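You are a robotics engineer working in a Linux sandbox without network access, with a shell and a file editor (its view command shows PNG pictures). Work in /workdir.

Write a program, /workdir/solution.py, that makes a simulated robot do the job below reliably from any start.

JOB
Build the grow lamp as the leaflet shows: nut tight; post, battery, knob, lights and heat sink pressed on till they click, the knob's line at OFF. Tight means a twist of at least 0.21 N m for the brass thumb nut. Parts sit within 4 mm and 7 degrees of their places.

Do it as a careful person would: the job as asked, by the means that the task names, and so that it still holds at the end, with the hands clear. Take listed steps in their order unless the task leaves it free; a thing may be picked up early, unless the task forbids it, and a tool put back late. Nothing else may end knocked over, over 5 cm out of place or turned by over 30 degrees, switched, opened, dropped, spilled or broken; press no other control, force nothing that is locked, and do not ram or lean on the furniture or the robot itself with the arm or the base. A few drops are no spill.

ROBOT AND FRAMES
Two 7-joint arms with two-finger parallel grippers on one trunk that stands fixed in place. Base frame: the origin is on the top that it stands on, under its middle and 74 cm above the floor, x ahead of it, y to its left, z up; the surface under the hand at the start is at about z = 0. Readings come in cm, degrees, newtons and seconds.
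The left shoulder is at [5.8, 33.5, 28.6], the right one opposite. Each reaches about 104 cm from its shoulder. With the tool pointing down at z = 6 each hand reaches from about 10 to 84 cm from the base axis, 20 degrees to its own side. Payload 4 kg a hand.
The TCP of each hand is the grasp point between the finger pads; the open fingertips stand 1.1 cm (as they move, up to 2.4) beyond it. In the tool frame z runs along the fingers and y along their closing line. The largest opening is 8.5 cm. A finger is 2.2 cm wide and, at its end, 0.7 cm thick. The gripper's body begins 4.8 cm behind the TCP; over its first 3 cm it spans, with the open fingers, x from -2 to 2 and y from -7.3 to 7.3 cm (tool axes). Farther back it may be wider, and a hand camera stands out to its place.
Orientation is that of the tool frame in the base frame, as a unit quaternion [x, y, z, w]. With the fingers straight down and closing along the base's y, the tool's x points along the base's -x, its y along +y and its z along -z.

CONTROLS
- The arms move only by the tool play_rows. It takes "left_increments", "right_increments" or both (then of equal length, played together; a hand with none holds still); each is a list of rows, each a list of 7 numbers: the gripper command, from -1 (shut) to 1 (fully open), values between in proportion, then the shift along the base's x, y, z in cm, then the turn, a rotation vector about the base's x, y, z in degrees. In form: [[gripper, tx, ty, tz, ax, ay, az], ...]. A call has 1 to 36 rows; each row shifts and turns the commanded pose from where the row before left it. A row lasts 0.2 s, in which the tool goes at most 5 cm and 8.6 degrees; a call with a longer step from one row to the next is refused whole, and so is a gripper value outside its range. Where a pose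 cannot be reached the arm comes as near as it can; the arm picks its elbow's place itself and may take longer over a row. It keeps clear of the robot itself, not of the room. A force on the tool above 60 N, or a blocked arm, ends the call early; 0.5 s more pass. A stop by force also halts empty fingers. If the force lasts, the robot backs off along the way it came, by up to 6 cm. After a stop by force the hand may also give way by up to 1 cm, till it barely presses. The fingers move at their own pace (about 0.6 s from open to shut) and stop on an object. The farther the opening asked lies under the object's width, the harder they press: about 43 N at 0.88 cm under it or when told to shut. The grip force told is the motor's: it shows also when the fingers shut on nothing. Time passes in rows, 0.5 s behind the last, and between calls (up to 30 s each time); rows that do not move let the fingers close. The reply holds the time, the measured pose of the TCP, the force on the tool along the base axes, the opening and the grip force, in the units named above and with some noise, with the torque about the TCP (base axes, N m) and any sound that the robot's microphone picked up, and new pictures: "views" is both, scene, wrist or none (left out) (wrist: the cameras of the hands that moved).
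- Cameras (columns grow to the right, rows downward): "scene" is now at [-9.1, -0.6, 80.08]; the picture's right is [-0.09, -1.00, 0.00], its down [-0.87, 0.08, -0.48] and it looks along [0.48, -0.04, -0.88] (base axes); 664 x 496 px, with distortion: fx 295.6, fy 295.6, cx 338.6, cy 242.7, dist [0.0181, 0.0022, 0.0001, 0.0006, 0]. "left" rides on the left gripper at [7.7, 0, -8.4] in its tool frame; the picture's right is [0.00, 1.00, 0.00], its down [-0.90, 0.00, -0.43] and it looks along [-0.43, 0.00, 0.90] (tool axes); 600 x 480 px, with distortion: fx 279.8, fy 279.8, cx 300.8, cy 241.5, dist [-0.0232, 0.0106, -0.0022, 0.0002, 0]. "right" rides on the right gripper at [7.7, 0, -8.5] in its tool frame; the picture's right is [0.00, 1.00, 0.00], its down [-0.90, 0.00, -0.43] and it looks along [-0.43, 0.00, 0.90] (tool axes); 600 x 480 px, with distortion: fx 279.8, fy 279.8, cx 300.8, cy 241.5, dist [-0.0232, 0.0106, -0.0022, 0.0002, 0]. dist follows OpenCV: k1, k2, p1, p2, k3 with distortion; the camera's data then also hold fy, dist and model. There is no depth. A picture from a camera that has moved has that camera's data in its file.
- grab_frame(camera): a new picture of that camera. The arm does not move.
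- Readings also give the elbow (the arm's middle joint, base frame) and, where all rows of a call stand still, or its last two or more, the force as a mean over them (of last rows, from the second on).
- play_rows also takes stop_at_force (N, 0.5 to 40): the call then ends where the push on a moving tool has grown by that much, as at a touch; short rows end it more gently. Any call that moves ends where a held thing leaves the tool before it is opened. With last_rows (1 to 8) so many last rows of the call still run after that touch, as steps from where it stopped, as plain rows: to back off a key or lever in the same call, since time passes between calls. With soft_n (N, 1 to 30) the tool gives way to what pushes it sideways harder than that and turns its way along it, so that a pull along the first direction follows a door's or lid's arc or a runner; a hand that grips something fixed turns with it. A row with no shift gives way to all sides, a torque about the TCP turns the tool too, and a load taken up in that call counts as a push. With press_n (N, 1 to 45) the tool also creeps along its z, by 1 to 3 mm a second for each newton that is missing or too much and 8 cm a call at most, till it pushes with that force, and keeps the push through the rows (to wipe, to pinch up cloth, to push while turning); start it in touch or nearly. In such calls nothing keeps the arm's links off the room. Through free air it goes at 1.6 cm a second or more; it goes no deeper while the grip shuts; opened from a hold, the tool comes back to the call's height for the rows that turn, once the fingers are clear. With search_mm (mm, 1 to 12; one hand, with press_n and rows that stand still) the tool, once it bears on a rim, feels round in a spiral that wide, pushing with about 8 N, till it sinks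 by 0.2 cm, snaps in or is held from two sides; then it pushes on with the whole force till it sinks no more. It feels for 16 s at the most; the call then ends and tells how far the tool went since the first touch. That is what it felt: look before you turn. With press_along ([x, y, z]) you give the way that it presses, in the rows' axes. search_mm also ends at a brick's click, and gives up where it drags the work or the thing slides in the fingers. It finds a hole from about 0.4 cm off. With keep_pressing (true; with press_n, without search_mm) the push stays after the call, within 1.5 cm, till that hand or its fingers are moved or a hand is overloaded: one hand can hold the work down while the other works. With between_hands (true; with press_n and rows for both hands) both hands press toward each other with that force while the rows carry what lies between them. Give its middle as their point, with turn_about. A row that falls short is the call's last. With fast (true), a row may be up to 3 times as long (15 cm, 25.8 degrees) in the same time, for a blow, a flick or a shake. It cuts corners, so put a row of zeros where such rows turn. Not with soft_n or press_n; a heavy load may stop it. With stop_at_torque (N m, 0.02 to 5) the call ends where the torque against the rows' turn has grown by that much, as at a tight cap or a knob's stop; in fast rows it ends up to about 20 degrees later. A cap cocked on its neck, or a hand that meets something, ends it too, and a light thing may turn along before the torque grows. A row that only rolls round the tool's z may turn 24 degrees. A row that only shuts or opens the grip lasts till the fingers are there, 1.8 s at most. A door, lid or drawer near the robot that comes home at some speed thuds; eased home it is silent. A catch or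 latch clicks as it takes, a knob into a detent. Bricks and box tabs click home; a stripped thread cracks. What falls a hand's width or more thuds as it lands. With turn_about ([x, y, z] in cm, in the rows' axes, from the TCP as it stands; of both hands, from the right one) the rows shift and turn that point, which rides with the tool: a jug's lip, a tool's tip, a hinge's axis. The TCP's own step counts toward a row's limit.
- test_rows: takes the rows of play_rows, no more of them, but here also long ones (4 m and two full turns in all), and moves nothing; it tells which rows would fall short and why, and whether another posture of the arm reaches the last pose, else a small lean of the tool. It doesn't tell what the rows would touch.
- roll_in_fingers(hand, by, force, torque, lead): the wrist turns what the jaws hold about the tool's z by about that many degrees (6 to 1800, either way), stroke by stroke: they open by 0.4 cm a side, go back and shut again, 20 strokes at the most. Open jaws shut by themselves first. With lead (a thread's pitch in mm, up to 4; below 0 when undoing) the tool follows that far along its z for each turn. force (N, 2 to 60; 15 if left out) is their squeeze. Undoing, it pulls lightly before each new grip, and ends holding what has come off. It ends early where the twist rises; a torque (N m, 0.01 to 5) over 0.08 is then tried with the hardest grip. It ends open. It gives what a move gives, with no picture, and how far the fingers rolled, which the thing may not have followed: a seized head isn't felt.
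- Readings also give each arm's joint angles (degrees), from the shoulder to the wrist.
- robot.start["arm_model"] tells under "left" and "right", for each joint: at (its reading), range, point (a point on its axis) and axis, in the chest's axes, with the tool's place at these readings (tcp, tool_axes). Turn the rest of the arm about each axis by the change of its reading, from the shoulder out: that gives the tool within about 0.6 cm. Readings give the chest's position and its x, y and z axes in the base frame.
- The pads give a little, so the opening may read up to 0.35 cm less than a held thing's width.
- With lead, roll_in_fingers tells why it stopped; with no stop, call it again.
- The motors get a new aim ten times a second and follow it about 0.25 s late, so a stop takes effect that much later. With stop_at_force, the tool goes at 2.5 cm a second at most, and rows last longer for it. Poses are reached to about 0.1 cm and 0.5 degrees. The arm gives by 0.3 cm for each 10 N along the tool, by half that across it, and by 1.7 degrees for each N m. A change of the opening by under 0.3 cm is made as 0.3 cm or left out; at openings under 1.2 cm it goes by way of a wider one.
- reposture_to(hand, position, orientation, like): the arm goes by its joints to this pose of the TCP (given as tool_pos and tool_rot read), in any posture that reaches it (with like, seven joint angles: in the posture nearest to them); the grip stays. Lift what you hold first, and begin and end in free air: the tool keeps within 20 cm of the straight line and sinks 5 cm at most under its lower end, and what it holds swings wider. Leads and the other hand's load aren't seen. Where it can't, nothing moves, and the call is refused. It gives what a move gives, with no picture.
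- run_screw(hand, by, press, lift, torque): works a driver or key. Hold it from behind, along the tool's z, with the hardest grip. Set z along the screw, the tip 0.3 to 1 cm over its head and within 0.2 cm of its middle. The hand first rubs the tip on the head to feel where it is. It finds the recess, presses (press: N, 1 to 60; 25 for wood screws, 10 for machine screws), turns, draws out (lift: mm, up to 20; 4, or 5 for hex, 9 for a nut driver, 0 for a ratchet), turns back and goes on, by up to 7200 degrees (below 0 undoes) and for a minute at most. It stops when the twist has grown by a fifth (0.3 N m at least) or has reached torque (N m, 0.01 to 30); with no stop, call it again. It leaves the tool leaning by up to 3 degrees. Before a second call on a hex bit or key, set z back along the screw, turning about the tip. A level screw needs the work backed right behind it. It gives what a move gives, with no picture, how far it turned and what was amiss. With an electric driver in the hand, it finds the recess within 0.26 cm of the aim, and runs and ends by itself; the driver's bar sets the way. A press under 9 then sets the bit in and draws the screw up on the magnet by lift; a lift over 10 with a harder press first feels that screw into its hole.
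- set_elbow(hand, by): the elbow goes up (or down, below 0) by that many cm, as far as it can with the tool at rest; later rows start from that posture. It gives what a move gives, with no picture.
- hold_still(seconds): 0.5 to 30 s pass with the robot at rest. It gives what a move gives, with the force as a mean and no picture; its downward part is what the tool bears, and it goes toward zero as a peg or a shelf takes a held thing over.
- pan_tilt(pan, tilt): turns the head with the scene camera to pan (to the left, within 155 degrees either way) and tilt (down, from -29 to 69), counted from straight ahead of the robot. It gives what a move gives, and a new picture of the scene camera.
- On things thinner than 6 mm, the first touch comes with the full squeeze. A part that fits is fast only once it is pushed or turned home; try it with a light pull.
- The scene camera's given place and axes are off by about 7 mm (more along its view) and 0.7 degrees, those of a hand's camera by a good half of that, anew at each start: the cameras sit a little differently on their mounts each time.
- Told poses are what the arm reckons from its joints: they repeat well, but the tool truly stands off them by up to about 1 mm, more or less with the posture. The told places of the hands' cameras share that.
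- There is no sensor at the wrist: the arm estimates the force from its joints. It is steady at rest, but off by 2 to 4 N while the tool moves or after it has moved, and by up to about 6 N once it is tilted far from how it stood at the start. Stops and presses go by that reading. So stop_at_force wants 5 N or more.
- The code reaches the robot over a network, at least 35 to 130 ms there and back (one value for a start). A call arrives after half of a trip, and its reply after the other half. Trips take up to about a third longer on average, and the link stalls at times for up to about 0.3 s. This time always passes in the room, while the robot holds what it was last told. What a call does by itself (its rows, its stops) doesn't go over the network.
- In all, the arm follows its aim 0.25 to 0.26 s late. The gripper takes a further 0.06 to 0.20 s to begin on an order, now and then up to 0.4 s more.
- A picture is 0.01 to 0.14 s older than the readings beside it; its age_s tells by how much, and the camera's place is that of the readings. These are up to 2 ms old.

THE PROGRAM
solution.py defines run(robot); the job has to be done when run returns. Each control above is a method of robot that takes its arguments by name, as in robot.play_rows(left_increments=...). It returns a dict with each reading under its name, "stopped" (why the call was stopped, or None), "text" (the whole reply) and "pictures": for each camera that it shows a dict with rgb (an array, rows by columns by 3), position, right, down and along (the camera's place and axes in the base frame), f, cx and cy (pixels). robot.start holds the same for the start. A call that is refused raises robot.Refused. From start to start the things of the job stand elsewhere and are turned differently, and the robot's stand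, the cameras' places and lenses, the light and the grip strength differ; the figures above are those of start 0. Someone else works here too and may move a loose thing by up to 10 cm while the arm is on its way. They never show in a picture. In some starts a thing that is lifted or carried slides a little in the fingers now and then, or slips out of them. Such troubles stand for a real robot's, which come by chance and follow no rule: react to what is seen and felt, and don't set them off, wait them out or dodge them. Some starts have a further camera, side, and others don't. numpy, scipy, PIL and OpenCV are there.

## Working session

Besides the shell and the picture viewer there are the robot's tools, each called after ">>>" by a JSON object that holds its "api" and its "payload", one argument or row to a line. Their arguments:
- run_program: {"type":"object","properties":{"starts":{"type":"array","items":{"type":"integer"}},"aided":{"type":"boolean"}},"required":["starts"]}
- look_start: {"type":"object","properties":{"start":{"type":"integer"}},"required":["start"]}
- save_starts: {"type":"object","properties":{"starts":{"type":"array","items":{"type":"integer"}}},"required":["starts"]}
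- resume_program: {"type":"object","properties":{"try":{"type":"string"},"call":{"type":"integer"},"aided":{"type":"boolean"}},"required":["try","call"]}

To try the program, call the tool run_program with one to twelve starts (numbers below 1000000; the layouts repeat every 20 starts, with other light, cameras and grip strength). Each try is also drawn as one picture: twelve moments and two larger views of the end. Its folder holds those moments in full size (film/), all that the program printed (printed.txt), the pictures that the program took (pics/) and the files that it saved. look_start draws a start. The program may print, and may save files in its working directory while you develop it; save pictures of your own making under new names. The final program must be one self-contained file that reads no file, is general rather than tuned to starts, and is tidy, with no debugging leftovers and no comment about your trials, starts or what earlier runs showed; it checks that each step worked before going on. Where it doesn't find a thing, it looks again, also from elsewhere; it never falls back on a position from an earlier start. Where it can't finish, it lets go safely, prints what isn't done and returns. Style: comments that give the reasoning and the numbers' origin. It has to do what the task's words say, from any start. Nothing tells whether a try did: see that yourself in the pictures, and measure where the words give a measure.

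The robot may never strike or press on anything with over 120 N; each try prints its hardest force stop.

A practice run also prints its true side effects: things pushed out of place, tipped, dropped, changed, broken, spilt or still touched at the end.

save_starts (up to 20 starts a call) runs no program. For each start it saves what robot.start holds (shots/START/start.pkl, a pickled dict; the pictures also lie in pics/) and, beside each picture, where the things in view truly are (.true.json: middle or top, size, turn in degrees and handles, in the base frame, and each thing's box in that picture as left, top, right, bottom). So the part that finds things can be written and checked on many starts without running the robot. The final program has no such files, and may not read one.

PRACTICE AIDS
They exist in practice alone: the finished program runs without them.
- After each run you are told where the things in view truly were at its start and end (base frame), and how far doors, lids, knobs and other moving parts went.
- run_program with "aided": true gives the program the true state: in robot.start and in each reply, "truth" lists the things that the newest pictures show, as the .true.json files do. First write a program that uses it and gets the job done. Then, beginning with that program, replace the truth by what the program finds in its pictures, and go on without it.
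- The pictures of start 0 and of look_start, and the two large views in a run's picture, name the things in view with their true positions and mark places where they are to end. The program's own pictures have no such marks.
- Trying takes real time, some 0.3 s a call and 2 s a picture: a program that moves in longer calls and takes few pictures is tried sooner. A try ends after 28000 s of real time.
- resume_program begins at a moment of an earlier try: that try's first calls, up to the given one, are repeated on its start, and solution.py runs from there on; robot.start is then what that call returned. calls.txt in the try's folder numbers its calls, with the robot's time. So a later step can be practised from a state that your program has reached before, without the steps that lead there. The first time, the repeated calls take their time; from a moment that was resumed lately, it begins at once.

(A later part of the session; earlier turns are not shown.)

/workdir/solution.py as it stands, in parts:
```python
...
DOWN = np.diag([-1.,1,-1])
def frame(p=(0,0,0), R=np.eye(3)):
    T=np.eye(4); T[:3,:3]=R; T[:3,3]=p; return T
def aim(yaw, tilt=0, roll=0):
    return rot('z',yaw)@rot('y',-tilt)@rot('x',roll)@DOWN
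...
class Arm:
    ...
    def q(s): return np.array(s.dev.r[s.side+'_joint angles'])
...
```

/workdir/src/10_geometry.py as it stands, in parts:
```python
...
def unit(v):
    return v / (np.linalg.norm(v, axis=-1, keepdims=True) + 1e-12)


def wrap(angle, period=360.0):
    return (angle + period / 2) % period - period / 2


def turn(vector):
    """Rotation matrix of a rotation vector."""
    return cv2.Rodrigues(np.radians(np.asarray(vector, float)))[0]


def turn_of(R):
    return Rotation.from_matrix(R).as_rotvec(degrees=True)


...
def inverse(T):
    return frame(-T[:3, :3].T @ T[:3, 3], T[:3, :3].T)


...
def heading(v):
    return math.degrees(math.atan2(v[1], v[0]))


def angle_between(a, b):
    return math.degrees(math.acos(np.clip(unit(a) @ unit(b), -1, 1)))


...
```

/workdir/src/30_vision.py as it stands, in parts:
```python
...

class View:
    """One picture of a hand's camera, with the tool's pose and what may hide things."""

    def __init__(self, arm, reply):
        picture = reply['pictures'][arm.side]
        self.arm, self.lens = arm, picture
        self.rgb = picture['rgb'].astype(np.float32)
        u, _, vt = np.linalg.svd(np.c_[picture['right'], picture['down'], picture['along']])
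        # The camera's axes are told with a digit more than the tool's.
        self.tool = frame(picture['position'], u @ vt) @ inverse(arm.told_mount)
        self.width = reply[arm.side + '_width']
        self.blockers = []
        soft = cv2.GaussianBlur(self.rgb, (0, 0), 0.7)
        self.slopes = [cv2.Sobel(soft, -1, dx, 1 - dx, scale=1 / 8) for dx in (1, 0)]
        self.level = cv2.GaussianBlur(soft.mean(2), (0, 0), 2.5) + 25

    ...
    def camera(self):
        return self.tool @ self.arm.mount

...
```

View /workdir/view/scenes0.png

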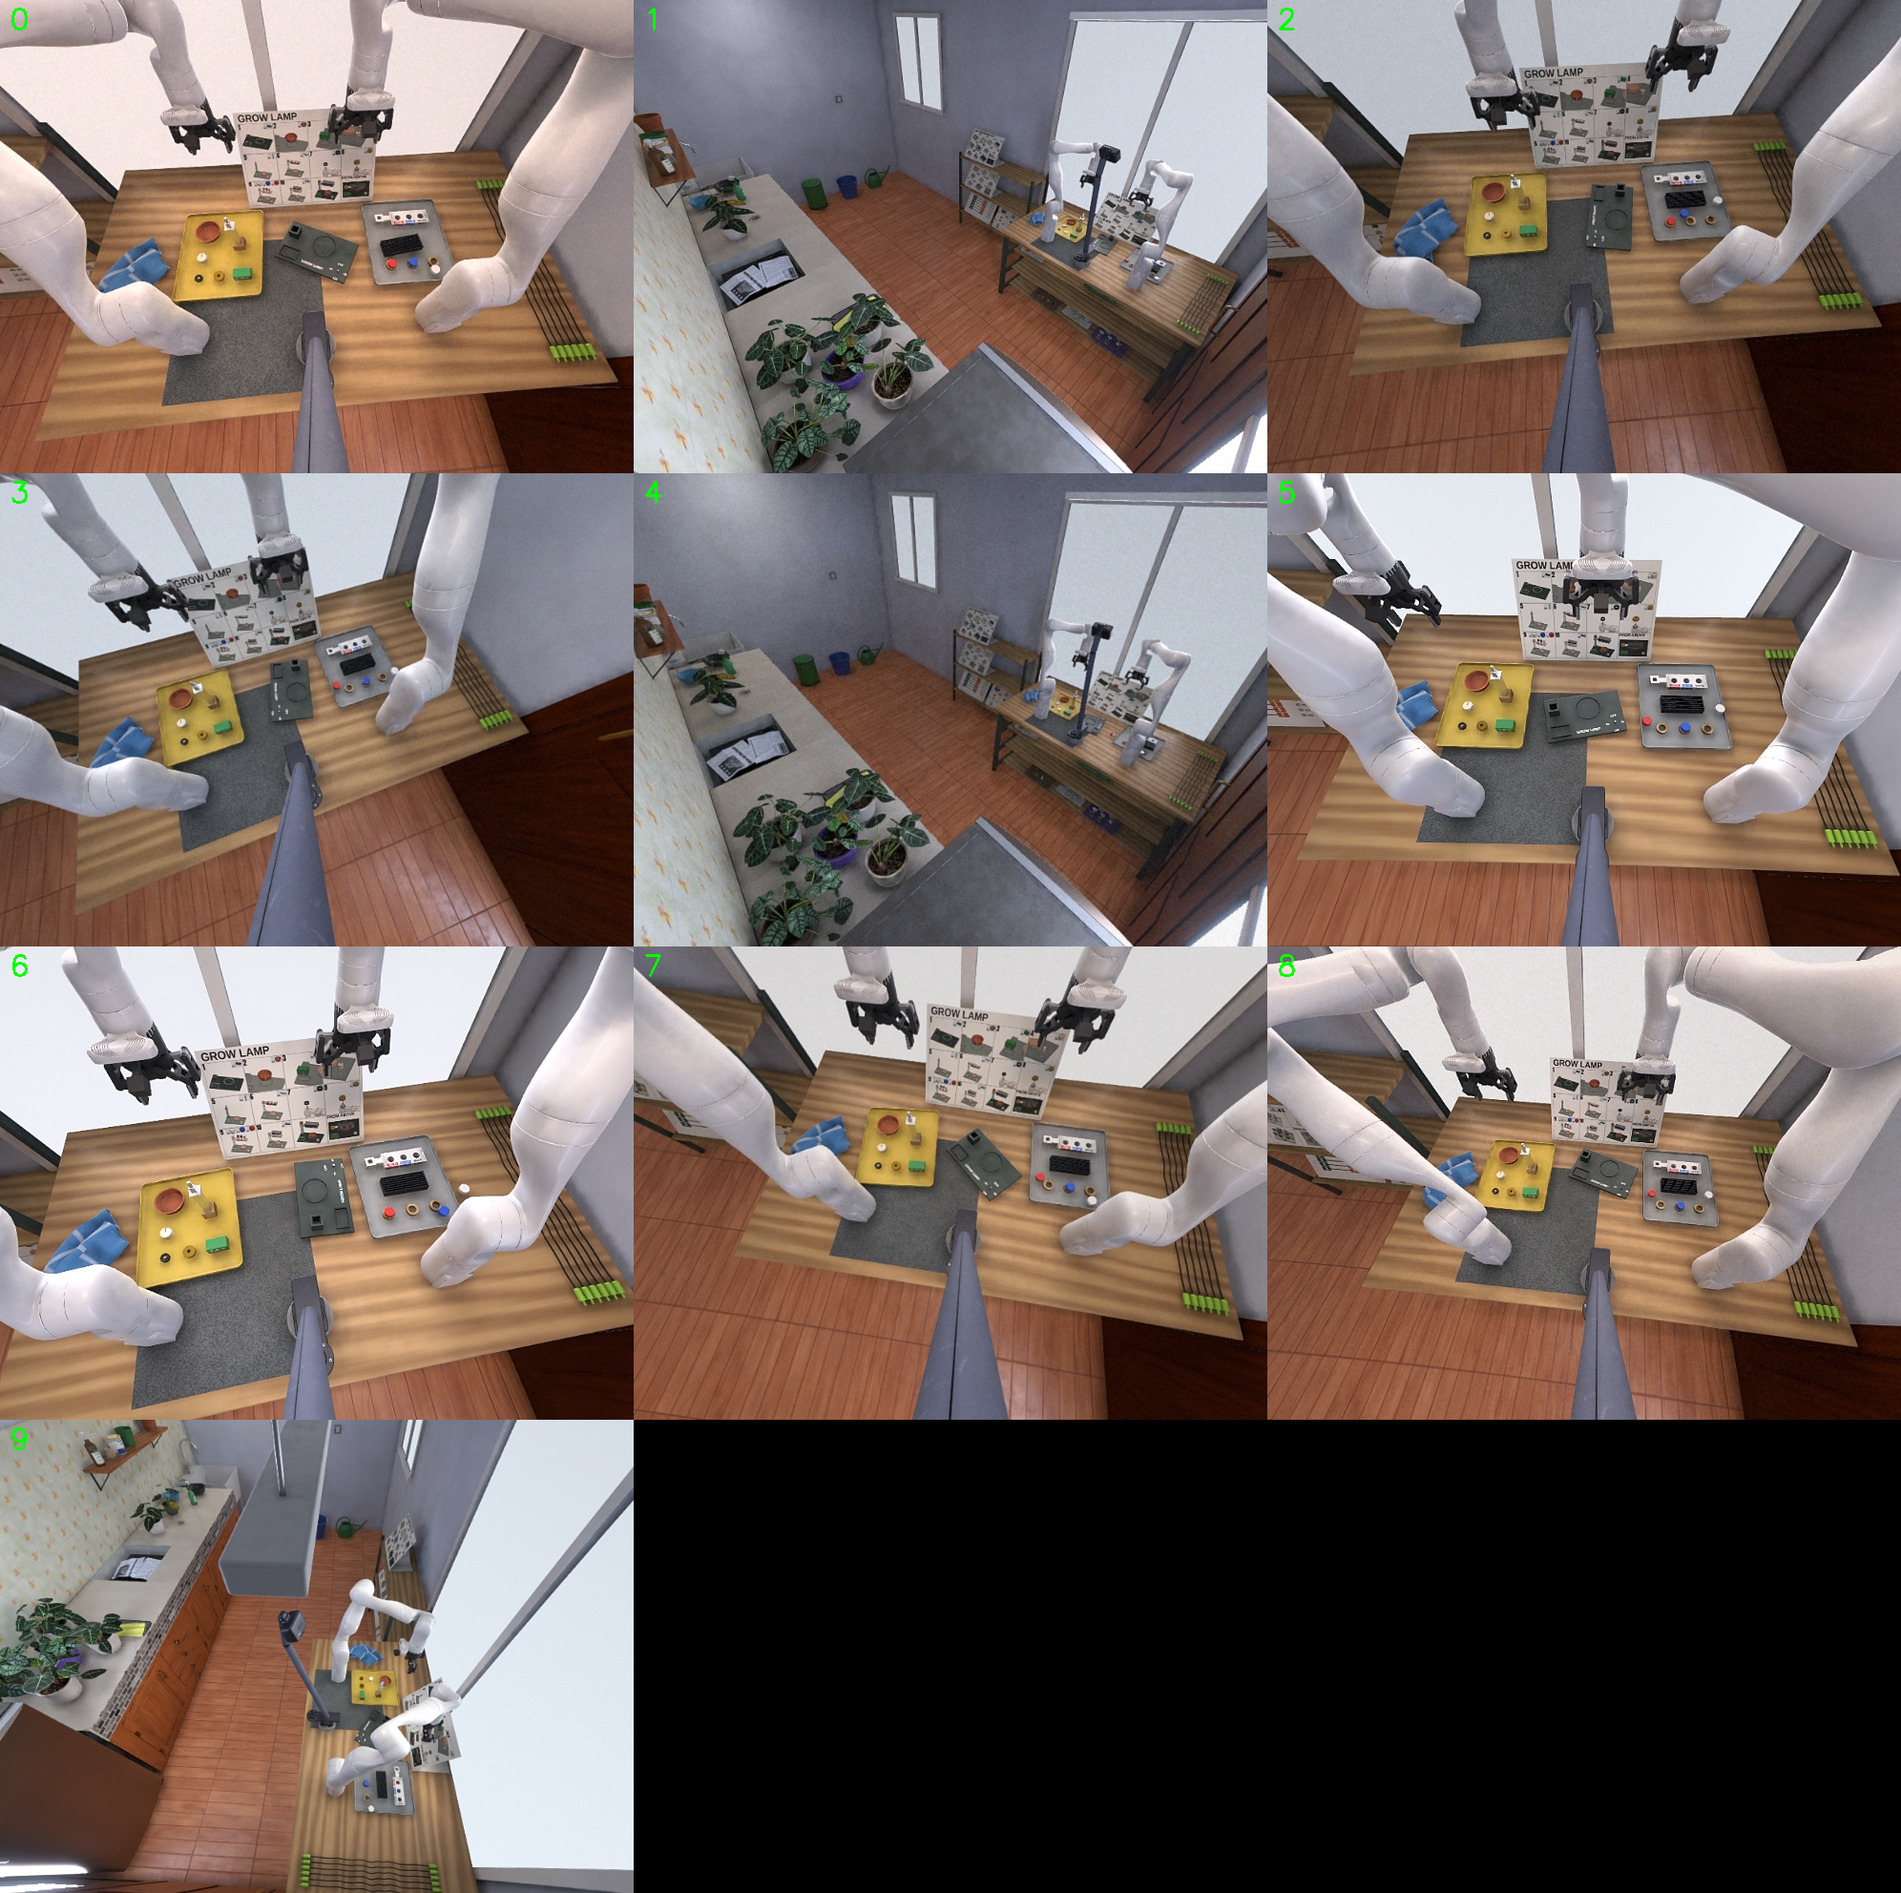

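```bash
cd /workdir; python - <<'E'
import pickle,numpy as np
from scipy.spatial.transform import Rotation as R
np.set_printoptions(precision=2,suppress=True,linewidth=200)
for s in range(20):
    d=pickle.load(open(f'shots/{s}/start.pkl','rb'))
    if s==0:
        print(d['arm_model']); print({k:(v if k!='rgb' else v.shape) for k,v in d['pictures']['left'].items()})
    out=[]
    for side in ('left','right'):
        T=R.from_quat(d[side+'_tool_rot']).as_matrix(); p=d['pictures'][side]
        C=np.c_[p['right'],p['down'],p['along']]
        out+=[np.array(d[side+'_tool_pos']).round(0),(R.from_matrix(T@np.diag([-1,1,-1])).as_rotvec(degrees=True)).round(0),T.T@(np.array(p['position'])-d[side+'_tool_pos']),d[side+'_joint angles'][6]]
    print(s,d['chest position'],*out)
E
```

```text
{'left': {'at': [-19.47, 27.29, -46.78, 90.73, 20.68, 70.98, 148.79], 'range': [[-175.0, 175.0], [-126.0, 126.0], [-175.0, 175.0], [2.0, 145.0], [-175.0, 175.0], [-117.0, 117.0], [-175.0, 175.0]], 'point': [[6.0, 33.0, -12.83], [5.82, 33.51, 0.0], [14.7, 37.32, 18.7], [23.55, 39.99, 37.61], [40.21, 29.31, 31.05], [48.8, 24.14, 27.6], [48.8, 24.12, 10.85]], 'axis': [[0.0, 0.0, -1.0], [-0.3333, 0.9428, 0.0], [0.4322, 0.1528, 0.8887], [0.3824, 0.8615, -0.3341], [0.8111, -0.4862, -0.3252], [0.5141, 0.8578, -0.0001], [0.0006, -0.0005, -1.0]], 'slides': [False, False, False, False, False, False, False], 'tcp': [48.81, 24.11, -3.35], 'tool_axes': [[-1.0, -0.0047, -0.0006], [-0.0047, 1.0, -0.0005], [0.0006, -0.0005, -1.0]]}, 'right': {'at': [0.43, 20.31, -37.3, 86.18, 12.44, 77.71, 141.35], 'range': [[-175.0, 175.0], [-126.0, 126.0], [-175.0, 175.0], [2.0, 145.0], [-175.0, 175.0], [-117.0, 117.0], [-175.0, 175.0]], 'point': [[6.0, -33.0, -12.83], [6.0, -33.54, 0.0], [13.31, -34.12, 19.73], [20.25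, -33.56, 39.6], [35.78, -20.33, 35.29], [43.85, -13.85, 33.03], [43.84, -13.84, 16.29]], 'axis': [[0.0, 0.0, 1.0], [-0.0076, 1.0, 0.0], [-0.3471, -0.0026, -0.9378], [-0.5743, 0.7912, 0.2103], [-0.7629, -0.6104, 0.2131], [-0.6248, 0.7808, -0.0001], [0.0001, 0.0002, 1.0]], 'slides': [False, False, False, False, False, False, False], 'tcp': [43.84, -13.85, 2.08], 'tool_axes': [[-1.0, -0.0003, 0.0001], [-0.0003, 1.0, -0.0002], [-0.0001, -0.0002, -1.0]]}}
{'position': array([41.18, 24.11, 33.63]), 'right': array([-0.,  1., -0.]), 'down': array([0.9 , 0.  , 0.43]), 'along': array([ 0.43,  0.  , -0.9 ]), 'f': 279.8, 'cx': 300.8, 'cy': 241.5, 'fy': 279.8, 'dist': array([-0.02,  0.01, -0.  ,  0.  ,  0.  ]), 'model': 'radial', 'age_s': 0.054, 'rgb': (480, 600, 3)}
0 [-0.01, 0.01, 28.59] [49. 24. 25.] [0. 0. 0.] [ 7.62  0.05 -8.4 ] 148.8 [ 44. -14.  31.] [0. 0. 0.] [ 7.68 -0.01 -8.56] 141.4
1 [0.0, 0.01, 28.56] [38. 26. 35.] [0. 0. 0.] [ 7.7   0.07 -8.39] 146.3 [45. -8. 32.] [ 0. -0.  0.] [ 7.63  0.06 -8.59] 141.3
2 [0.01, -0.01, 28.58] [44. 14. 28.] [0. 0. 0.] [ 7.63  0.03 -8.38] 142.1 [ 48. -26.  33.] [0. 0. 0.] [ 7.63 -0.05 -8.6 ] 140.5
3 [0.01, -0.01, 28.58] [42. 19. 30.] [ 0. -0.  0.] [ 7.63 -0.06 -8.42] 153.3 [ 45. -11.  29.] [ 0. -0.  0.] [ 7.71 -0.06 -8.6 ] 138.3
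4 [-0.01, 0.0, 28.57] [45. 30. 29.] [ 0. -0.  0.] [ 7.69 -0.03 -8.42] 146.6 [ 45. -11.  32.] [0. 0. 0.] [ 7.73  0.02 -8.52] 140.5
5 [-0.0, 0.0, 28.59] [41. 42. 28.] [ 0. -0.  0.] [ 7.74  0.06 -8.39] -147.3 [38. -1. 34.] [0. 0. 0.] [ 7.65  0.06 -8.55] 134.4
6 [0.0, 0.01, 28.58] [41. 20. 33.] [0. 0. 0.] [ 7.65  0.08 -8.4 ] 154.1 [ 43. -17.  32.] [0. 0. 0.] [ 7.62 -0.01 -8.61] 143.6
7 [-0.01, -0.01, 28.58] [39. 24. 33.] [-0. -0.  0.] [ 7.7  -0.08 -8.44] 154.9 [ 43. -16.  34.] [0. 0. 0.] [ 7.77  0.02 -8.54] 143.0
8 [-0.0, -0.01, 28.58] [42. 34. 30.] [ 0. -0.  0.] [ 7.75  0.08 -8.37] 134.6 [45. -8. 30.] [ 0. -0.  0.] [ 7.61  0.04 -8.63] 148.5
9 [-0.0, -0.01, 28.59] [41. 20. 35.] [0. 0. 0.] [ 7.61  0.03 -8.39] 152.6 [ 44. -13.  32.] [ 0.  0. -0.] [ 7.67 -0.01 -8.54] 140.0
10 [0.0, 0.0, 28.56] [44. 12. 29.] [0. 0. 0.] [ 7.7  -0.05 -8.39] 140.8 [ 46. -29.  34.] [0. 0. 0.] [ 7.82 -0.   -8.56] 142.4
11 [-0.02, -0.0, 28.59] [47. 27. 31.] [0. 0. 0.] [ 7.6  -0.06 -8.37] 146.5 [ 44. -15.  34.] [0. 0. 0.] [ 7.68 -0.1  -8.6 ] 142.2
12 [0.01, -0.01, 28.6] [52. 46. 29.] [0. 0. 0.] [ 7.76  0.02 -8.39] -143.1 [46. -4. 26.] [0. 0. 0.] [ 7.68  0.09 -8.55] 140.1
13 [-0.0, 0.0, 28.6] [44. 15. 31.] [0. 0. 0.] [ 7.77 -0.01 -8.4 ] 140.2 [ 43. -17.  29.] [0. 0. 0.] [ 7.71  0.03 -8.56] 142.7
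14 [-0.01, -0.0, 28.58] [37.  9. 34.] [0. 0. 0.] [ 7.69 -0.09 -8.4 ] 137.5 [ 47. -28.  25.] [0. 0. 0.] [ 7.77 -0.01 -8.6 ] 135.8
15 [-0.0, 0.01, 28.59] [36.  9. 34.] [0. 0. 0.] [ 7.59  0.04 -8.39] 138.7 [ 47. -28.  32.] [0. 0. 0.] [ 7.75 -0.07 -8.53] 139.7
16 [-0.02, 0.01, 28.58] [44. 12. 32.] [-0.  0.  0.] [ 7.63  0.02 -8.38] 137.1 [ 46. -28.  29.] [0. 0. 0.] [ 7.67 -0.04 -8.57] 135.0
17 [0.0, -0.01, 28.58] [47. 44. 32.] [ 0.  0. -0.] [ 7.66  0.04 -8.39] -154.3 [38. -1. 30.] [ 0. -0.  0.] [ 7.63 -0.03 -8.61] 134.2
18 [-0.01, -0.01, 28.58] [40. 23. 34.] [ 0. -0.  0.] [ 7.61 -0.04 -8.41] 127.8 [ 44. -12.  28.] [0. 0. 0.] [ 7.72 -0.02 -8.59] 138.7
19 [-0.01, 0.02, 28.57] [40. 22. 29.] [-0. -0.  0.] [ 7.69 -0.08 -8.39] 131.1 [ 45. -10.  25.] [ 0. -0.  0.] [ 7.75  0.   -8.59] 137.6
```

```bash
cd /workdir; python - <<'E'
import pickle,numpy as np
from scipy.spatial.transform import Rotation as R
np.set_printoptions(precision=3,suppress=True,linewidth=200)
M=[]
for run in ('005','007'):
  for d in pickle.load(open(f'runs/{run}_start0/log.pkl','rb')):
    if 'right' not in d['pictures']: continue
    side='right'; T=R.from_quat(d[side+'_tool_rot']).as_matrix(); p=d['pictures'][side]
    C=np.c_[p['right'],p['down'],p['along']]
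    m=T.T@(np.array(p['position'])-d[side+'_tool_pos']); M.append(np.r_[m,R.from_matrix(T.T@C).as_rotvec(degrees=True)])
    print(d['time_s'],d['right_tool_pos'],p['position'],M[-1],p['age_s'])
print(np.mean(M,0),np.std(M,0))
E
```

```text
8.1 [36.75, 31.37, 6.12] [28.23 28.28 13.18] [  7.702  -0.039  -8.524 -19.92  -19.934  88.475] 0.042
13.1 [36.75, 31.46, 6.73] [28.32 28.25 13.78] [  7.65   -0.036  -8.517 -19.969 -20.024  88.541] 0.052
17.6 [29.25, -4.7, 5.8] [21.28 -0.67 12.96] [  7.616  -0.042  -8.545 -19.933 -20.016  88.465] 0.032
24.1 [29.2, -4.76, 8.59] [21.16 -0.67 15.65] [  7.614  -0.013  -8.558 -19.898 -19.973  88.446] 0.041
28.1 [22.0, 20.09, 7.39] [22.03 27.73 15.95] [  7.652  -0.004  -8.549 -19.966 -20.021  88.411] 0.048
32.5 [22.09, 20.06, 8.04] [22.01 27.7  16.59] [  7.652   0.034  -8.539 -19.972 -20.032  88.496] 0.037
56.0 [27.93, 6.16, 7.54] [31.35 13.   16.13] [  7.682   0.05   -8.559 -19.984 -20.085  88.439] 0.039
67.3 [27.88, 6.12, 7.7] [31.43 12.87 16.29] [  7.653   0.045  -8.566 -19.939 -20.031  88.514] 0.029
73.8 [28.18, 32.49, 6.57] [20.52 32.41 15.13] [  7.66   -0.065  -8.56  -19.899 -19.976  88.399] 0.045
78.2 [28.21, 32.49, 7.21] [20.53 32.48 15.74] [  7.697  -0.056  -8.515 -20.016 -20.021  88.426] 0.037
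93.3 [20.78, -8.09, 7.01] [13.9  -4.67 15.52] [  7.67   -0.05   -8.522 -19.879 -20.131  88.426] 0.05
104.7 [20.53, -8.11, 8.64] [13.69 -4.6  17.16] [  7.659  -0.008  -8.546 -19.877 -19.987  88.466] 0.033
108.0 [32.04, 21.44, 18.88] [24.32 21.45 27.41] [  7.686  -0.007  -8.561 -19.851 -19.954  88.495] 0.035
112.6 [32.04, 21.52, 19.53] [24.39 21.45 28.05] [  7.667  -0.05   -8.505 -19.932 -19.947  88.41 ] 0.055
114.6 [34.41, 3.79, 21.59] [27.55  7.28 30.11] [  7.648  -0.024  -8.564 -19.889 -19.998  88.416] 0.032
127.6 [34.43, 3.82, 18.85] [27.52  7.21 27.38] [  7.663  -0.055  -8.56  -19.952 -19.953  88.461] 0.047
230.4 [24.23, 18.56, 6.65] [17.6  22.29 15.22] [  7.62   -0.023  -8.558 -19.895 -19.967  88.381] 0.047
235.3 [24.3, 18.44, 7.13] [17.64 22.18 15.7 ] [  7.651  -0.029  -8.558 -19.87  -20.048  88.42 ] 0.041
257.8 [34.34, 3.82, 22.73] [27.51  7.28 31.26] [  7.636  -0.04   -8.548 -19.916 -19.995  88.4  ] 0.047
262.9 [34.32, 3.85, 20.0] [27.54  7.26 28.64] [  7.672   0.02   -8.566 -19.938 -20.086  88.423] 0.038
264.5 [34.32, 3.85, 20.0] [27.54  7.26 28.64] [  7.672   0.02   -8.566 -19.93  -20.083  88.426] 0.027Traceback (most recent call last):
  File "<stdin>", line 8, in <module>
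KeyError: 'right_tool_rot'
```

```bash
cd /workdir; cat > src/50_arm.py <<'E'
# ---------------------------------------------------------------- the arms

UPPER_ARM, FOREARM, HAND = 42.1, 31.45, 30.95       # link lengths in arm_model
NEAREST, FARTHEST = 25.5, 72.0      # wrist from shoulder, a little inside the elbow's range
OPEN = 8.5


class Setback(Exception):
    """A step went wrong in a way that another look and try may mend."""


def yaw_and_lean(R):
    """A tool orientation as a yaw followed by a lean (a level rotation vector)."""
    lean = unit(np.cross(R[:, 2], Z)) * angle_between(-R[:, 2], Z)
    return heading((turn(-lean) @ R @ DOWN)[:, 0]), lean


class Arm:
    """One arm with its hand and camera."""

    def __init__(self, robot, side):
        self.robot, self.side, self.reply = robot, side, robot.start
        self.sign = 1 if side == 'right' else -1        # the arms are mirror images
        self.shoulder = np.array([6.0, -33.0 * self.sign, robot.start['chest position'][2]])
        self.told_mount = self.mount = inverse(self.pose) @ told_camera(robot.start['pictures'][side])
        self.order = self.pose      # the commanded pose, to which the rows add
        self.opening = OPEN
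        self.held = None
        self.clicks = 0

    @property
    def pose(self):
        R = Rotation.from_quat(self.reply[self.side + '_tool_rot']).as_matrix()
        return frame(self.reply[self.side + '_tool_pos'], R)

    @property
    def width(self):
        return self.reply[self.side + '_width']

    @property
    def joints(self):
        return self.reply[self.side + '_joint angles']

    def polar(self, T):
        """Bearing, level distance and height of the wrist, from the shoulder."""
        d = T[:3, 3] - HAND * T[:3, 2] - self.shoulder
        return heading(d), math.hypot(d[0], d[1]), d[2]

    def twist(self, T):
        """About where the last joint stands at a pose; it ends at 175 either way."""
        return wrap(180 + self.sign * (yaw_and_lean(T[:3, :3])[0] - self.polar(T)[0]))

    def reaches(self, T):
        """Whether the pose is well inside the joints' ranges with the elbow up."""
        bearing, out, up = self.polar(T)
        span = math.hypot(out, up)
        if not NEAREST <= span <= FARTHEST or out < 12 or abs(self.twist(T)) > 150:
            return False
        cosine = (span ** 2 + FOREARM ** 2 - UPPER_ARM ** 2) / (2 * span * FOREARM)
        slope = math.degrees(math.atan2(up, out) - math.acos(cosine))
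        return angle_between(turn(bearing * Z) @ turn(-slope * Y) @ X, T[:3, 2]) < 108

    def swing(self, A, B):
        """Poses from A to B along which the wrist circles the shoulder and the
        last joint keeps off its ends."""
        ends = []
        for T in (A, B):
            bearing, out, up = self.polar(T)
            yaw = bearing + self.sign * (self.twist(T) - 180)
            ends.append(np.r_[bearing, out, up, yaw, yaw_and_lean(T[:3, :3])[1]])
        change = np.abs(ends[1] - ends[0])
        steps = max(np.linalg.norm(B[:3, 3] - A[:3, 3]) / 3.5, (change[3] + np.linalg.norm(change[4:])) / 8)
        poses = []
        for bearing, out, up, yaw, *lean in np.linspace(*ends, int(steps) + 2)[1:]:
            R = turn(lean) @ aim(yaw)
            poses.append(frame(self.shoulder + turn(bearing * Z) @ [out, 0, up] + HAND * R[:, 2], R))
        return poses

    def rows(self, path, step=4.5):
        rows, A = [], self.order
        for B in path:
            shift, spin = B[:3, 3] - A[:3, 3], turn_of(B[:3, :3] @ A[:3, :3].T)
            n = int(max(np.linalg.norm(shift) / step, np.linalg.norm(spin) / 8.4)) + 1
            rows += [[self.opening / 4.25 - 1, *(shift / n).tolist(), *(spin / n).tolist()]] * n
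            A = B
        return rows

    def take(self, reply):
        self.reply = reply
        self.clicks += any(line.startswith('heard') and 'snap' in line
                           for line in reply['text'].splitlines())
        return reply

    def play(self, rows, **options):
        return self.take(self.robot.play_rows(**{self.side + '_increments': rows}, **options))

    def move(self, path, step=4.5, look=False):
        rows = self.rows(path, step)
        for i in range(0, len(rows), 36):
            last = i + 36 >= len(rows)
            self.play(rows[i:i + 36], **({'views': 'wrist'} if look and last else {}))
        self.order = path[-1]
        return View(self, self.reply) if look else None
E
python - <<'E'
s=open('/workdir/src/30_vision.py').read()
s=s.replace('''class View:
    """One picture''','''def told_camera(picture):
    u, _, vt = np.linalg.svd(np.c_[picture['right'], picture['down'], picture['along']])
    return frame(picture['position'], u @ vt)


class View:
    """One picture''').replace('''        u, _, vt = np.linalg.svd(np.c_[picture['right'], picture['down'], picture['along']])
        # The camera's axes are told with a digit more than the tool's.
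        self.tool = frame(picture['position'], u @ vt) @ inverse(arm.told_mount)
''','''        self.tool = told_camera(picture) @ inverse(arm.told_mount)
''')
open('/workdir/src/30_vision.py','w').write(s)
E
cat > dev/survey.py <<'E'
import pickle
SURVEY = ((32, 0, -135, 10), (32, 0, -45, 0), (32, 0, 45, 15), (32, 0, 135, 0), (31, 22, 0, 0), (28, 30, 90, 5), (31, 38, 0, 0))
def viewpoint(arm, target, twist, lean, height):
    yaw = heading(target - arm.shoulder) + arm.sign * (twist - 180)
    R = aim(yaw, lean)
    ray = R @ arm.told_mount[:3, :3] @ unit(np.array([0, -0.2, 1]))
    offset = R @ arm.told_mount[:3, 3]
    return frame(target + ray * (height + offset[2] - target[2]) / ray[2] - offset, R)
def run(robot):
    np.set_printoptions(precision=3,suppress=True,linewidth=200)
    arms=[Arm(robot,s) for s in ('right','left')]
    log=[robot.start]
    park=lambda a: a.move(a.swing(a.order,frame([25,-58*a.sign,32],aim(-130*a.sign))))
    park(arms[1])
    for a in arms:
        for x,dy,tw,lean in SURVEY:
            T=viewpoint(a,np.array([x,-4-a.sign*dy,0.]),tw,lean,24)
            v=a.move(a.swing(a.order,T),look=True); log.append(a.reply)
            print(a.side,a.reaches(T),T[:3,3].round(1),a.pose[:3,3]-T[:3,3],v.tool[:3,3]-T[:3,3],turn_of(a.pose[:3,:3]@T[:3,:3].T),turn_of(v.tool[:3,:3]@T[:3,:3].T),round(a.twist(T)),a.joints,a.reply['stopped'])
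        park(a)
    pickle.dump(log,open('log.pkl','wb'))
E
cat src/*.py dev/survey.py > solution.py
python - <<'E'
exec(open('/workdir/solution.py').read())
class Rb: start=pickle.load(open('/workdir/shots/0/start.pkl','rb'))
np.set_printoptions(precision=1,suppress=True)
for s in ('right','left'):
    a=Arm(Rb,s)
    for x,dy,tw,lean in SURVEY:
        T=viewpoint(a,np.array([x,-4-a.sign*dy,0.]),tw,lean,24); p=a.swing(a.order,T)
        print(s,T[:3,3],a.reaches(T),round(a.twist(T)),len(p),len(a.rows(p)),np.abs(p[-1]-T).max().round(5),min(q[2,3] for q in p).round(1),np.array(a.polar(T))); a.order=T
E
```

```text
right [32.2 -8.9 24. ] True -122 35 35 0.0 24.0 [35.3 32.5 25.9]
right [32.5 -4.  24. ] True -44 13 13 0.0 23.9 [47.6 39.3 26.4]
right [31.6  3.2 24. ] True 33 14 14 0.0 23.7 [60.3 50.9 25.3]
right [31.5 -4.  24. ] True 134 14 14 0.0 23.7 [48.7 38.6 26.4]
right [ 31.5 -25.9  24. ] True 0 21 21 0.0 24.0 [15.5 26.5 26.4]
right [ 28.2 -31.4  24. ] True 76 10 10 0.0 24.0 [11.  22.7 26.2]
right [ 31.5 -42.2  24. ] True 0 15 15 0.0 24.0 [-19.9  27.1  26.4]
left [32.8  0.9 24. ] True -124 34 34 0.0 24.0 [-44.   38.6  25.9]
left [32.5 -4.1 24. ] True -45 13 13 0.0 23.9 [-54.4  45.6  26.4]
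left [ 30.7 -11.2  24. ] True 34 14 14 0.0 23.7 [-65.8  57.1  25.3]
left [31.5 -3.9 24. ] True 134 14 14 0.0 23.7 [-55.4  44.8  26.4]
left [31.5 17.7 24. ] True 0 20 20 0.0 24.0 [-31.   29.7  26.4]
left [27.2 23.4 24. ] True 77 11 11 0.0 24.0 [-30.8  23.7  26.2]
left [31.6 34.  24. ] True 0 15 15 0.0 24.0 [ 2.3 25.6 26.4]
```

>>> {"api": "run_program", "payload": {
  "starts": [0,1,2,3,4,5,6,7,8,9],
  "aided": true
}}

```text
start 0: the program ran to its end; ended at 63 s after 17 calls; force stops 0; side effects: none; picture: runs/011_start0/film.png
truly, at the start (base frame, cm): lamp foot middle [28.2, -2.4, 2.3], turned -117.0 degrees; clay saucer middle [37.0, 31.5, 1.4], turned -90.0 degrees; white lamp head middle [37.5, -30.9, 1.4], turned -90.0 degrees; black spacer middle [22.0, 33.0, 0.8], turned -90.0 degrees; green battery middle [22.0, 20.0, 1.8], turned -90.0 degrees; timer knob middle [28.2, 32.5, 1.3], turned -90.0 degrees; square lamp post middle [32.0, 21.5, 8.7], turned -90.0 degrees; brass thumb nut middle [22.0, 27.0, 1.1], turned -90.0 degrees; red plug-in light middle [21.5, -24.5, 1.5], turned -90.0 degrees; blue plug-in light middle [21.5, -31.0, 1.5], turned -90.0 degrees; white plug-in light middle [18.6, -36.9, 1.5], turned -101.0 degrees; black heat sink middle [27.5, -28.8, 1.6], turned -82.0 degrees; grow lamp leaflet middle [55.5, -2.0, 13.3], turned -90.0 degrees; yellow lamp tray middle [30.0, 27.0, 1.7], turned -90.0 degrees; grey lamp tray middle [30.0, -31.0, 0.7], turned -90.0 degrees
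truly, at the end (base frame, cm): lamp foot middle [28.2, -2.4, 2.3], turned -117.0 degrees; clay saucer middle [37.0, 31.5, 1.4], turned -90.0 degrees; white lamp head middle [37.5, -30.9, 1.4], turned -90.0 degrees; black spacer middle [22.0, 33.0, 0.8], turned -90.0 degrees; green battery middle [22.0, 20.0, 1.8], turned -90.0 degrees; timer knob middle [28.2, 32.5, 1.3], turned -90.0 degrees; square lamp post middle [32.0, 21.5, 8.7], turned -90.0 degrees; brass thumb nut middle [22.0, 27.0, 1.1], turned -90.0 degrees; red plug-in light middle [21.5, -24.5, 1.5], turned -90.0 degrees; blue plug-in light middle [21.5, -31.0, 1.5], turned -90.0 degrees; white plug-in light middle [18.6, -36.9, 1.5], turned -101.0 degrees; black heat sink middle [27.5, -28.8, 1.6], turned -82.0 degrees; blue towel middle [21.9, 52.0, 2.0], its own corners [[20.0, 52.3, 0.1], [13.4, 47.8, 1.2], [30.0, 46.6, 1.5], [36.3, 48.4, 0.1]], 21% lying open; drip tube middle [21.5, -62.0, 0.2]; drip tube middle [21.5, -63.9, 0.2]; drip tube middle [21.5, -65.8, 0.2]
right True [32.2 -8.9 24. ] [-0.022 -0.072  0.05 ] [-0.048 -0.104  0.021] [ 0.152 -0.198  0.114] [ 0.177 -0.095  0.031] -122 [32.8, 7.1, -2.4, 113.2, -10.1, 54.6, -116.5] None
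right True [32.5 -4.  24. ] [ 0.018 -0.015 -0.01 ] [ 0.062 -0.054 -0.042] [ 0.121 -0.226 -0.029] [ 0.059 -0.086 -0.084] -44 [34.3, 16.4, -16.7, 101.1, 5.3, 63.1, -49.7] None
right True [31.6  3.2 24. ] [-0.01   0.004 -0.04 ] [ 0.032 -0.067 -0.029] [ 0.122  0.164 -0.038] [-0.018  0.192 -0.011] 33 [40.8, 34.8, -33.4, 78.8, 23.6, 86.4, 17.0] None
right True [31.5 -4.  24. ] [-0.008 -0.085 -0.04 ] [ 0.035 -0.11  -0.018] [-0.108 -0.232  0.315] [-0.023 -0.311  0.225] 134 [3.2, 28.0, -65.9, 101.3, 27.7, 68.8, 106.3] None
right True [ 31.5 -25.9  24. ] [ 0.007 -0.077 -0.01 ] [ 0.007 -0.143 -0.013] [-0.098 -0.129 -0.468] [-0.156 -0.063 -0.443] 0 [-16.7, -0.4, -31.4, 120.3, -0.1, 59.9, 0.6] None
right True [ 28.2 -31.4  24. ] [-0.023 -0.073  0.02 ] [ 0.017 -0.125  0.024] [ 0.131 -0.116  0.011] [ 0.116 -0.082 -0.07 ] 76 [-15.2, -6.4, -22.5, 125.4, 2.6, 61.3, 78.9] None
right True [ 31.5 -42.2  24. ] [-0.086 -0.057 -0.01 ] [-0.068 -0.114  0.008] [ 0.113 -0.02  -0.011] [ 0.074  0.041 -0.081] 0 [-30.4, 0.0, -9.8, 120.0, -0.2, 60.0, 0.8] None
left True [32.8  0.9 24. ] [-0.018 -0.031 -0.05 ] [-0.006  0.056 -0.036] [0.238 0.101 0.122] [0.183 0.05  0.159] -124 [77.1, 17.5, 42.9, 104.0, -23.8, 60.7, -104.8] None
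left True [32.5 -4.1 24. ] [ 0.06  -0.004  0.05 ] [0.18  0.054 0.079] [0.134 0.218 0.034] [0.019 0.215 0.006] -45 [70.0, 24.1, 23.3, 89.9, -10.1, 68.2, -34.8] None
left True [ 30.7 -11.2  24. ] [-0.025 -0.001 -0.01 ] [ 0.068 -0.073 -0.023] [ 0.182  0.161 -0.134] [ 0.156  0.235 -0.078] 34 [68.1, 39.1, 4.9, 64.4, 5.6, 89.0, 35.4] None
left True [31.5 -3.9 24. ] [ 0.05  -0.046  0.04 ] [ 0.03  -0.078  0.059] [ 0.114 -0.01   0.034] [ 0.098 -0.013 -0.006] 134 [41.9, 23.9, -19.4, 90.4, 8.5, 67.2, 126.9] None
left True [31.5 17.7 24. ] [-0.038 -0.093 -0.03 ] [ 0.096 -0.081 -0.   ] [ 0.221 -0.061  0.001] [0.091 0.029 0.014] 0 [37.7, 3.2, 7.0, 116.7, -0.3, 60.2, 0.4] None
left True [27.2 23.4 24. ] [ 0.048 -0.041  0.03 ] [ 0.089 -0.087  0.044] [-0.039 -0.279 -0.113] [-0.004 -0.182 -0.072] 77 [36.9, -5.2, 5.7, 125.0, 6.3, 61.3, 73.4] None
left True [31.6 34.  24. ] [ 0.082 -0.002  0.03 ] [0.163 0.042 0.015] [-0.231  0.11   0.23 ] [-0.296  0.174  0.25 ] 0 [15.5, -2.7, 17.7, 122.5, 0.7, 60.2, -0.7] None

start 1: the program ran to its end; ended at 61 s after 17 calls; force stops 0; side effects: none; picture: runs/011_start1/film.png
truly, at the start (base frame, cm): lamp foot middle [29.8, 0.0, 2.3], turned -174.0 degrees; clay saucer middle [37.0, 31.5, 1.4], turned -90.0 degrees; white lamp head middle [37.5, -30.9, 1.4], turned -90.0 degrees; black spacer middle [22.0, 33.0, 0.8], turned -90.0 degrees; green battery middle [22.0, 20.0, 1.8], turned -90.0 degrees; timer knob middle [28.2, 32.5, 1.3], turned -90.0 degrees; square lamp post middle [32.0, 21.5, 8.7], turned -90.0 degrees; brass thumb nut middle [22.0, 27.0, 1.1], turned -90.0 degrees; black heat sink middle [28.5, -32.7, 1.6], turned 90.0 degrees; grow lamp leaflet middle [55.5, -2.0, 13.3], turned -90.0 degrees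; yellow lamp tray middle [30.0, 27.0, 1.7], turned -90.0 degrees; grey lamp tray middle [30.0, -31.0, 0.7], turned -90.0 degrees; blue towel middle [21.9, 52.0, 2.0], its own corners [[20.0, 52.3, 0.1], [13.4, 47.8, 1.2], [30.0, 46.6, 1.5], [36.3, 48.4, 0.1]], 21% lying open
truly, at the end (base frame, cm): lamp foot middle [29.8, 0.0, 2.3], turned -174.0 degrees; clay saucer middle [37.0, 31.5, 1.4], turned -90.0 degrees; white lamp head middle [37.5, -30.9, 1.4], turned -90.0 degrees; black spacer middle [22.0, 33.0, 0.8], turned -90.0 degrees; green battery middle [22.0, 20.0, 1.8], turned -90.0 degrees; timer knob middle [28.2, 32.5, 1.3], turned -90.0 degrees; square lamp post middle [32.0, 21.5, 8.7], turned -90.0 degrees; brass thumb nut middle [22.0, 27.0, 1.1], turned -90.0 degrees; blue plug-in light middle [21.5, -31.0, 1.5], turned -90.0 degrees; white plug-in light middle [19.6, -40.7, 1.5], turned -159.0 degrees; black heat sink middle [28.5, -32.7, 1.6], turned 90.0 degrees; drip tube middle [21.5, -62.0, 0.2]; drip tube middle [21.5, -63.9, 0.2]; drip tube middle [21.5, -65.8, 0.2]; drip tube middle [21.5, -67.7, 0.2]; drip tube middle [21.5, -69.6, 0.2]
right True [32.3 -9.  24. ] [-0.033 -0.053 -0.04 ] [ 0.073 -0.042 -0.045] [ 0.069 -0.105 -0.04 ] [ 0.031 -0.022 -0.024] -122 [46.0, 7.0, 12.5, 113.5, -12.3, 55.1, -113.9] None
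right True [32.6 -3.9 24. ] [ 0.016  0.045 -0.   ] [ 0.129  0.126 -0.004] [0.34  0.124 0.429] [0.275 0.094 0.329] -44 [48.2, 15.5, 1.3, 101.3, -0.7, 63.0, -43.1] None
right True [31.6  3.3 24. ] [-0.009  0.001  0.02 ] [0.007 0.021 0.003] [ 0.127  0.004 -0.017] [ 0.121 -0.03  -0.064] 33 [49.9, 31.9, -17.3, 79.2, 15.9, 84.0, 23.7] None
right True [31.4 -4.1 24. ] [-0.036 -0.025  0.06 ] [-0.055 -0.036  0.061] [-0.115 -0.003 -0.029] [ 0.043  0.028 -0.028] 134 [17.3, 19.2, -41.2, 101.6, 13.9, 64.5, 120.1] None
right True [ 31.6 -25.8  24. ] [-0.006 -0.043 -0.   ] [ 0.073  0.084 -0.02 ] [ 0.129 -0.098 -0.127] [ 0.138  0.001 -0.13 ] 0 [3.7, -0.7, -11.3, 120.6, -0.3, 60.0, 0.7] None
right True [ 28.1 -31.3  24. ] [-0.072 -0.035 -0.04 ] [-0.076  0.027 -0.051] [ 0.134 -0.12  -0.068] [ 0.088 -0.101 -0.133] 76 [4.7, -6.4, -5.4, 126.1, 4.8, 61.4, 74.8] None
right True [ 31.6 -42.2  24. ] [-0.033 -0.059 -0.03 ] [ 0.081  0.012 -0.018] [-0.02  -0.113 -0.011] [-0.018 -0.099 -0.013] 0 [-12.9, -0.4, 7.3, 120.4, 0.0, 59.9, 0.3] None
left True [32.7  0.8 24. ] [ 0.003 -0.034 -0.05 ] [-0.087  0.054 -0.04 ] [0.151 0.028 0.129] [0.117 0.109 0.11 ] -124 [175.3, -25.1, 115.7, 104.5, 18.5, 57.9, -145.1] None
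left True [32.5 -4.  24. ] [ 0.581  3.347 -0.11 ] [ 0.492  3.457 -0.133] [-5.627  4.841 62.131] [-5.504  4.834 62.09 ] -45 [175.4, -45.6, 90.6, 100.7, 45.3, 75.1, -144.7] None
left True [ 30.8 -11.1  24. ] [ 2.292 10.388 -0.1  ] [ 2.182 10.485 -0.109] [ -9.584  -8.949 151.726] [ -9.548  -8.926 151.719] 34 [175.2, -45.5, 90.5, 101.0, 45.6, 74.7, -144.4] None
left True [31.5 -4.  24. ] [ 2.339 10.353 -0.04 ] [ 2.347 10.49  -0.035] [ 29.801   2.764 149.045] [ 29.892   2.765 149.018] 134 [174.3, -63.1, 83.2, 87.8, 41.2, 101.6, -50.5] None
left True [31.4 17.8 24. ] [ 2.342 10.379 -0.08 ] [ 2.245 10.421 -0.097] [-29.086   8.382 149.224] [-28.957   8.315 149.309] 0 [67.9, -24.9, 49.2, 136.2, 21.9, 40.2, -153.0] None
left True [27.3 23.5 24. ] [ 2.319 10.33  -0.12 ] [ 2.238 10.452 -0.086] [ -2.592  17.859 151.087] [ -2.511  17.678 151.033] 77 [98.9, -55.6, 63.9, 122.3, 33.2, 81.0, -92.3] None
left True [31.5 34.1 24. ] [ 2.323 10.316 -0.12 ] [ 2.245 10.33  -0.121] [-28.519  -8.723 149.14 ] [-28.484  -8.718 149.08 ] 0 [41.8, -23.3, 55.2, 134.2, 23.1, 39.4, -154.4] None

start 2: the program ran to its end; ended at 64 s after 17 calls; force stops 0; side effects: none; picture: runs/011_start2/film.png
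truly, at the start (base frame, cm): lamp foot middle [30.8, -11.0, 2.3], turned 170.0 degrees; clay saucer middle [42.0, 26.5, 1.4], turned -90.0 degrees; white lamp head middle [42.5, -35.9, 1.4], turned -90.0 degrees; black spacer middle [27.0, 28.0, 0.8], turned -90.0 degrees; green battery middle [27.0, 15.0, 1.8], turned -90.0 degrees; timer knob middle [33.2, 27.5, 1.3], turned -90.0 degrees; square lamp post middle [37.0, 16.5, 8.7], turned -90.0 degrees; brass thumb nut middle [27.0, 22.0, 1.1], turned -90.0 degrees; red plug-in light middle [26.5, -29.5, 1.5], turned -90.0 degrees; blue plug-in light middle [28.9, -34.3, 1.5], turned 172.0 degrees; white plug-in light middle [32.6, -46.1, 1.5], turned -102.0 degrees; black heat sink middle [34.2, -36.0, 1.6], turned -90.0 degrees; yellow lamp tray middle [35.0, 22.0, 1.7], turned -90.0 degrees; grow lamp leaflet middle [61.0, -8.0, 13.3], turned -91.0 degrees; grey lamp tray middle [35.0, -36.0, 0.7], turned -90.0 degrees
truly, at the end (base frame, cm): lamp foot middle [30.8, -11.0, 2.3], turned 170.0 degrees; clay saucer middle [42.0, 26.5, 1.4], turned -90.0 degrees; white lamp head middle [42.5, -35.9, 1.4], turned -90.0 degrees; black spacer middle [27.0, 28.0, 0.8], turned -90.0 degrees; green battery middle [27.0, 15.0, 1.8], turned -90.0 degrees; timer knob middle [33.2, 27.5, 1.3], turned -90.0 degrees; square lamp post middle [37.0, 16.5, 8.7], turned -90.0 degrees; brass thumb nut middle [27.0, 22.0, 1.1], turned -90.0 degrees; red plug-in light middle [26.5, -29.5, 1.5], turned -90.0 degrees; blue plug-in light middle [28.9, -34.3, 1.5], turned 172.0 degrees; white plug-in light middle [32.6, -46.1, 1.5], turned -102.0 degrees; black heat sink middle [34.2, -36.0, 1.6], turned -90.0 degrees; blue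 towel middle [26.9, 47.0, 2.0], its own corners [[25.0, 47.3, 0.1], [18.5, 42.8, 1.2], [35.0, 41.6, 1.5], [41.3, 43.4, 0.1]], 21% lying open; drip tube middle [26.5, -67.0, 0.2]; drip tube middle [26.5, -68.9, 0.2]; drip tube middle [26.5, -70.8, 0.2]
right True [32.2 -9.  24. ] [-0.023 -0.026 -0.01 ] [-0.007 -0.088 -0.043] [-0.011 -0.16  -0.369] [-0.048 -0.072 -0.304] -122 [14.3, 8.3, -23.4, 112.6, -6.0, 54.1, -121.2] None
right True [32.6 -4.  24. ] [-0.011 -0.046 -0.01 ] [ 0.115 -0.139 -0.019] [-0.226 -0.121 -0.143] [-0.224 -0.084 -0.116] -44 [17.0, 20.3, -40.7, 100.2, 14.7, 64.9, -59.3] None
right True [31.7  3.3 24. ] [-0.008 -0.046  0.03 ] [ 0.093 -0.063  0.018] [ 0.048 -0.058  0.154] [-0.001 -0.019  0.218] 33 [30.8, 41.9, -56.1, 78.2, 36.2, 92.6, 6.0] None
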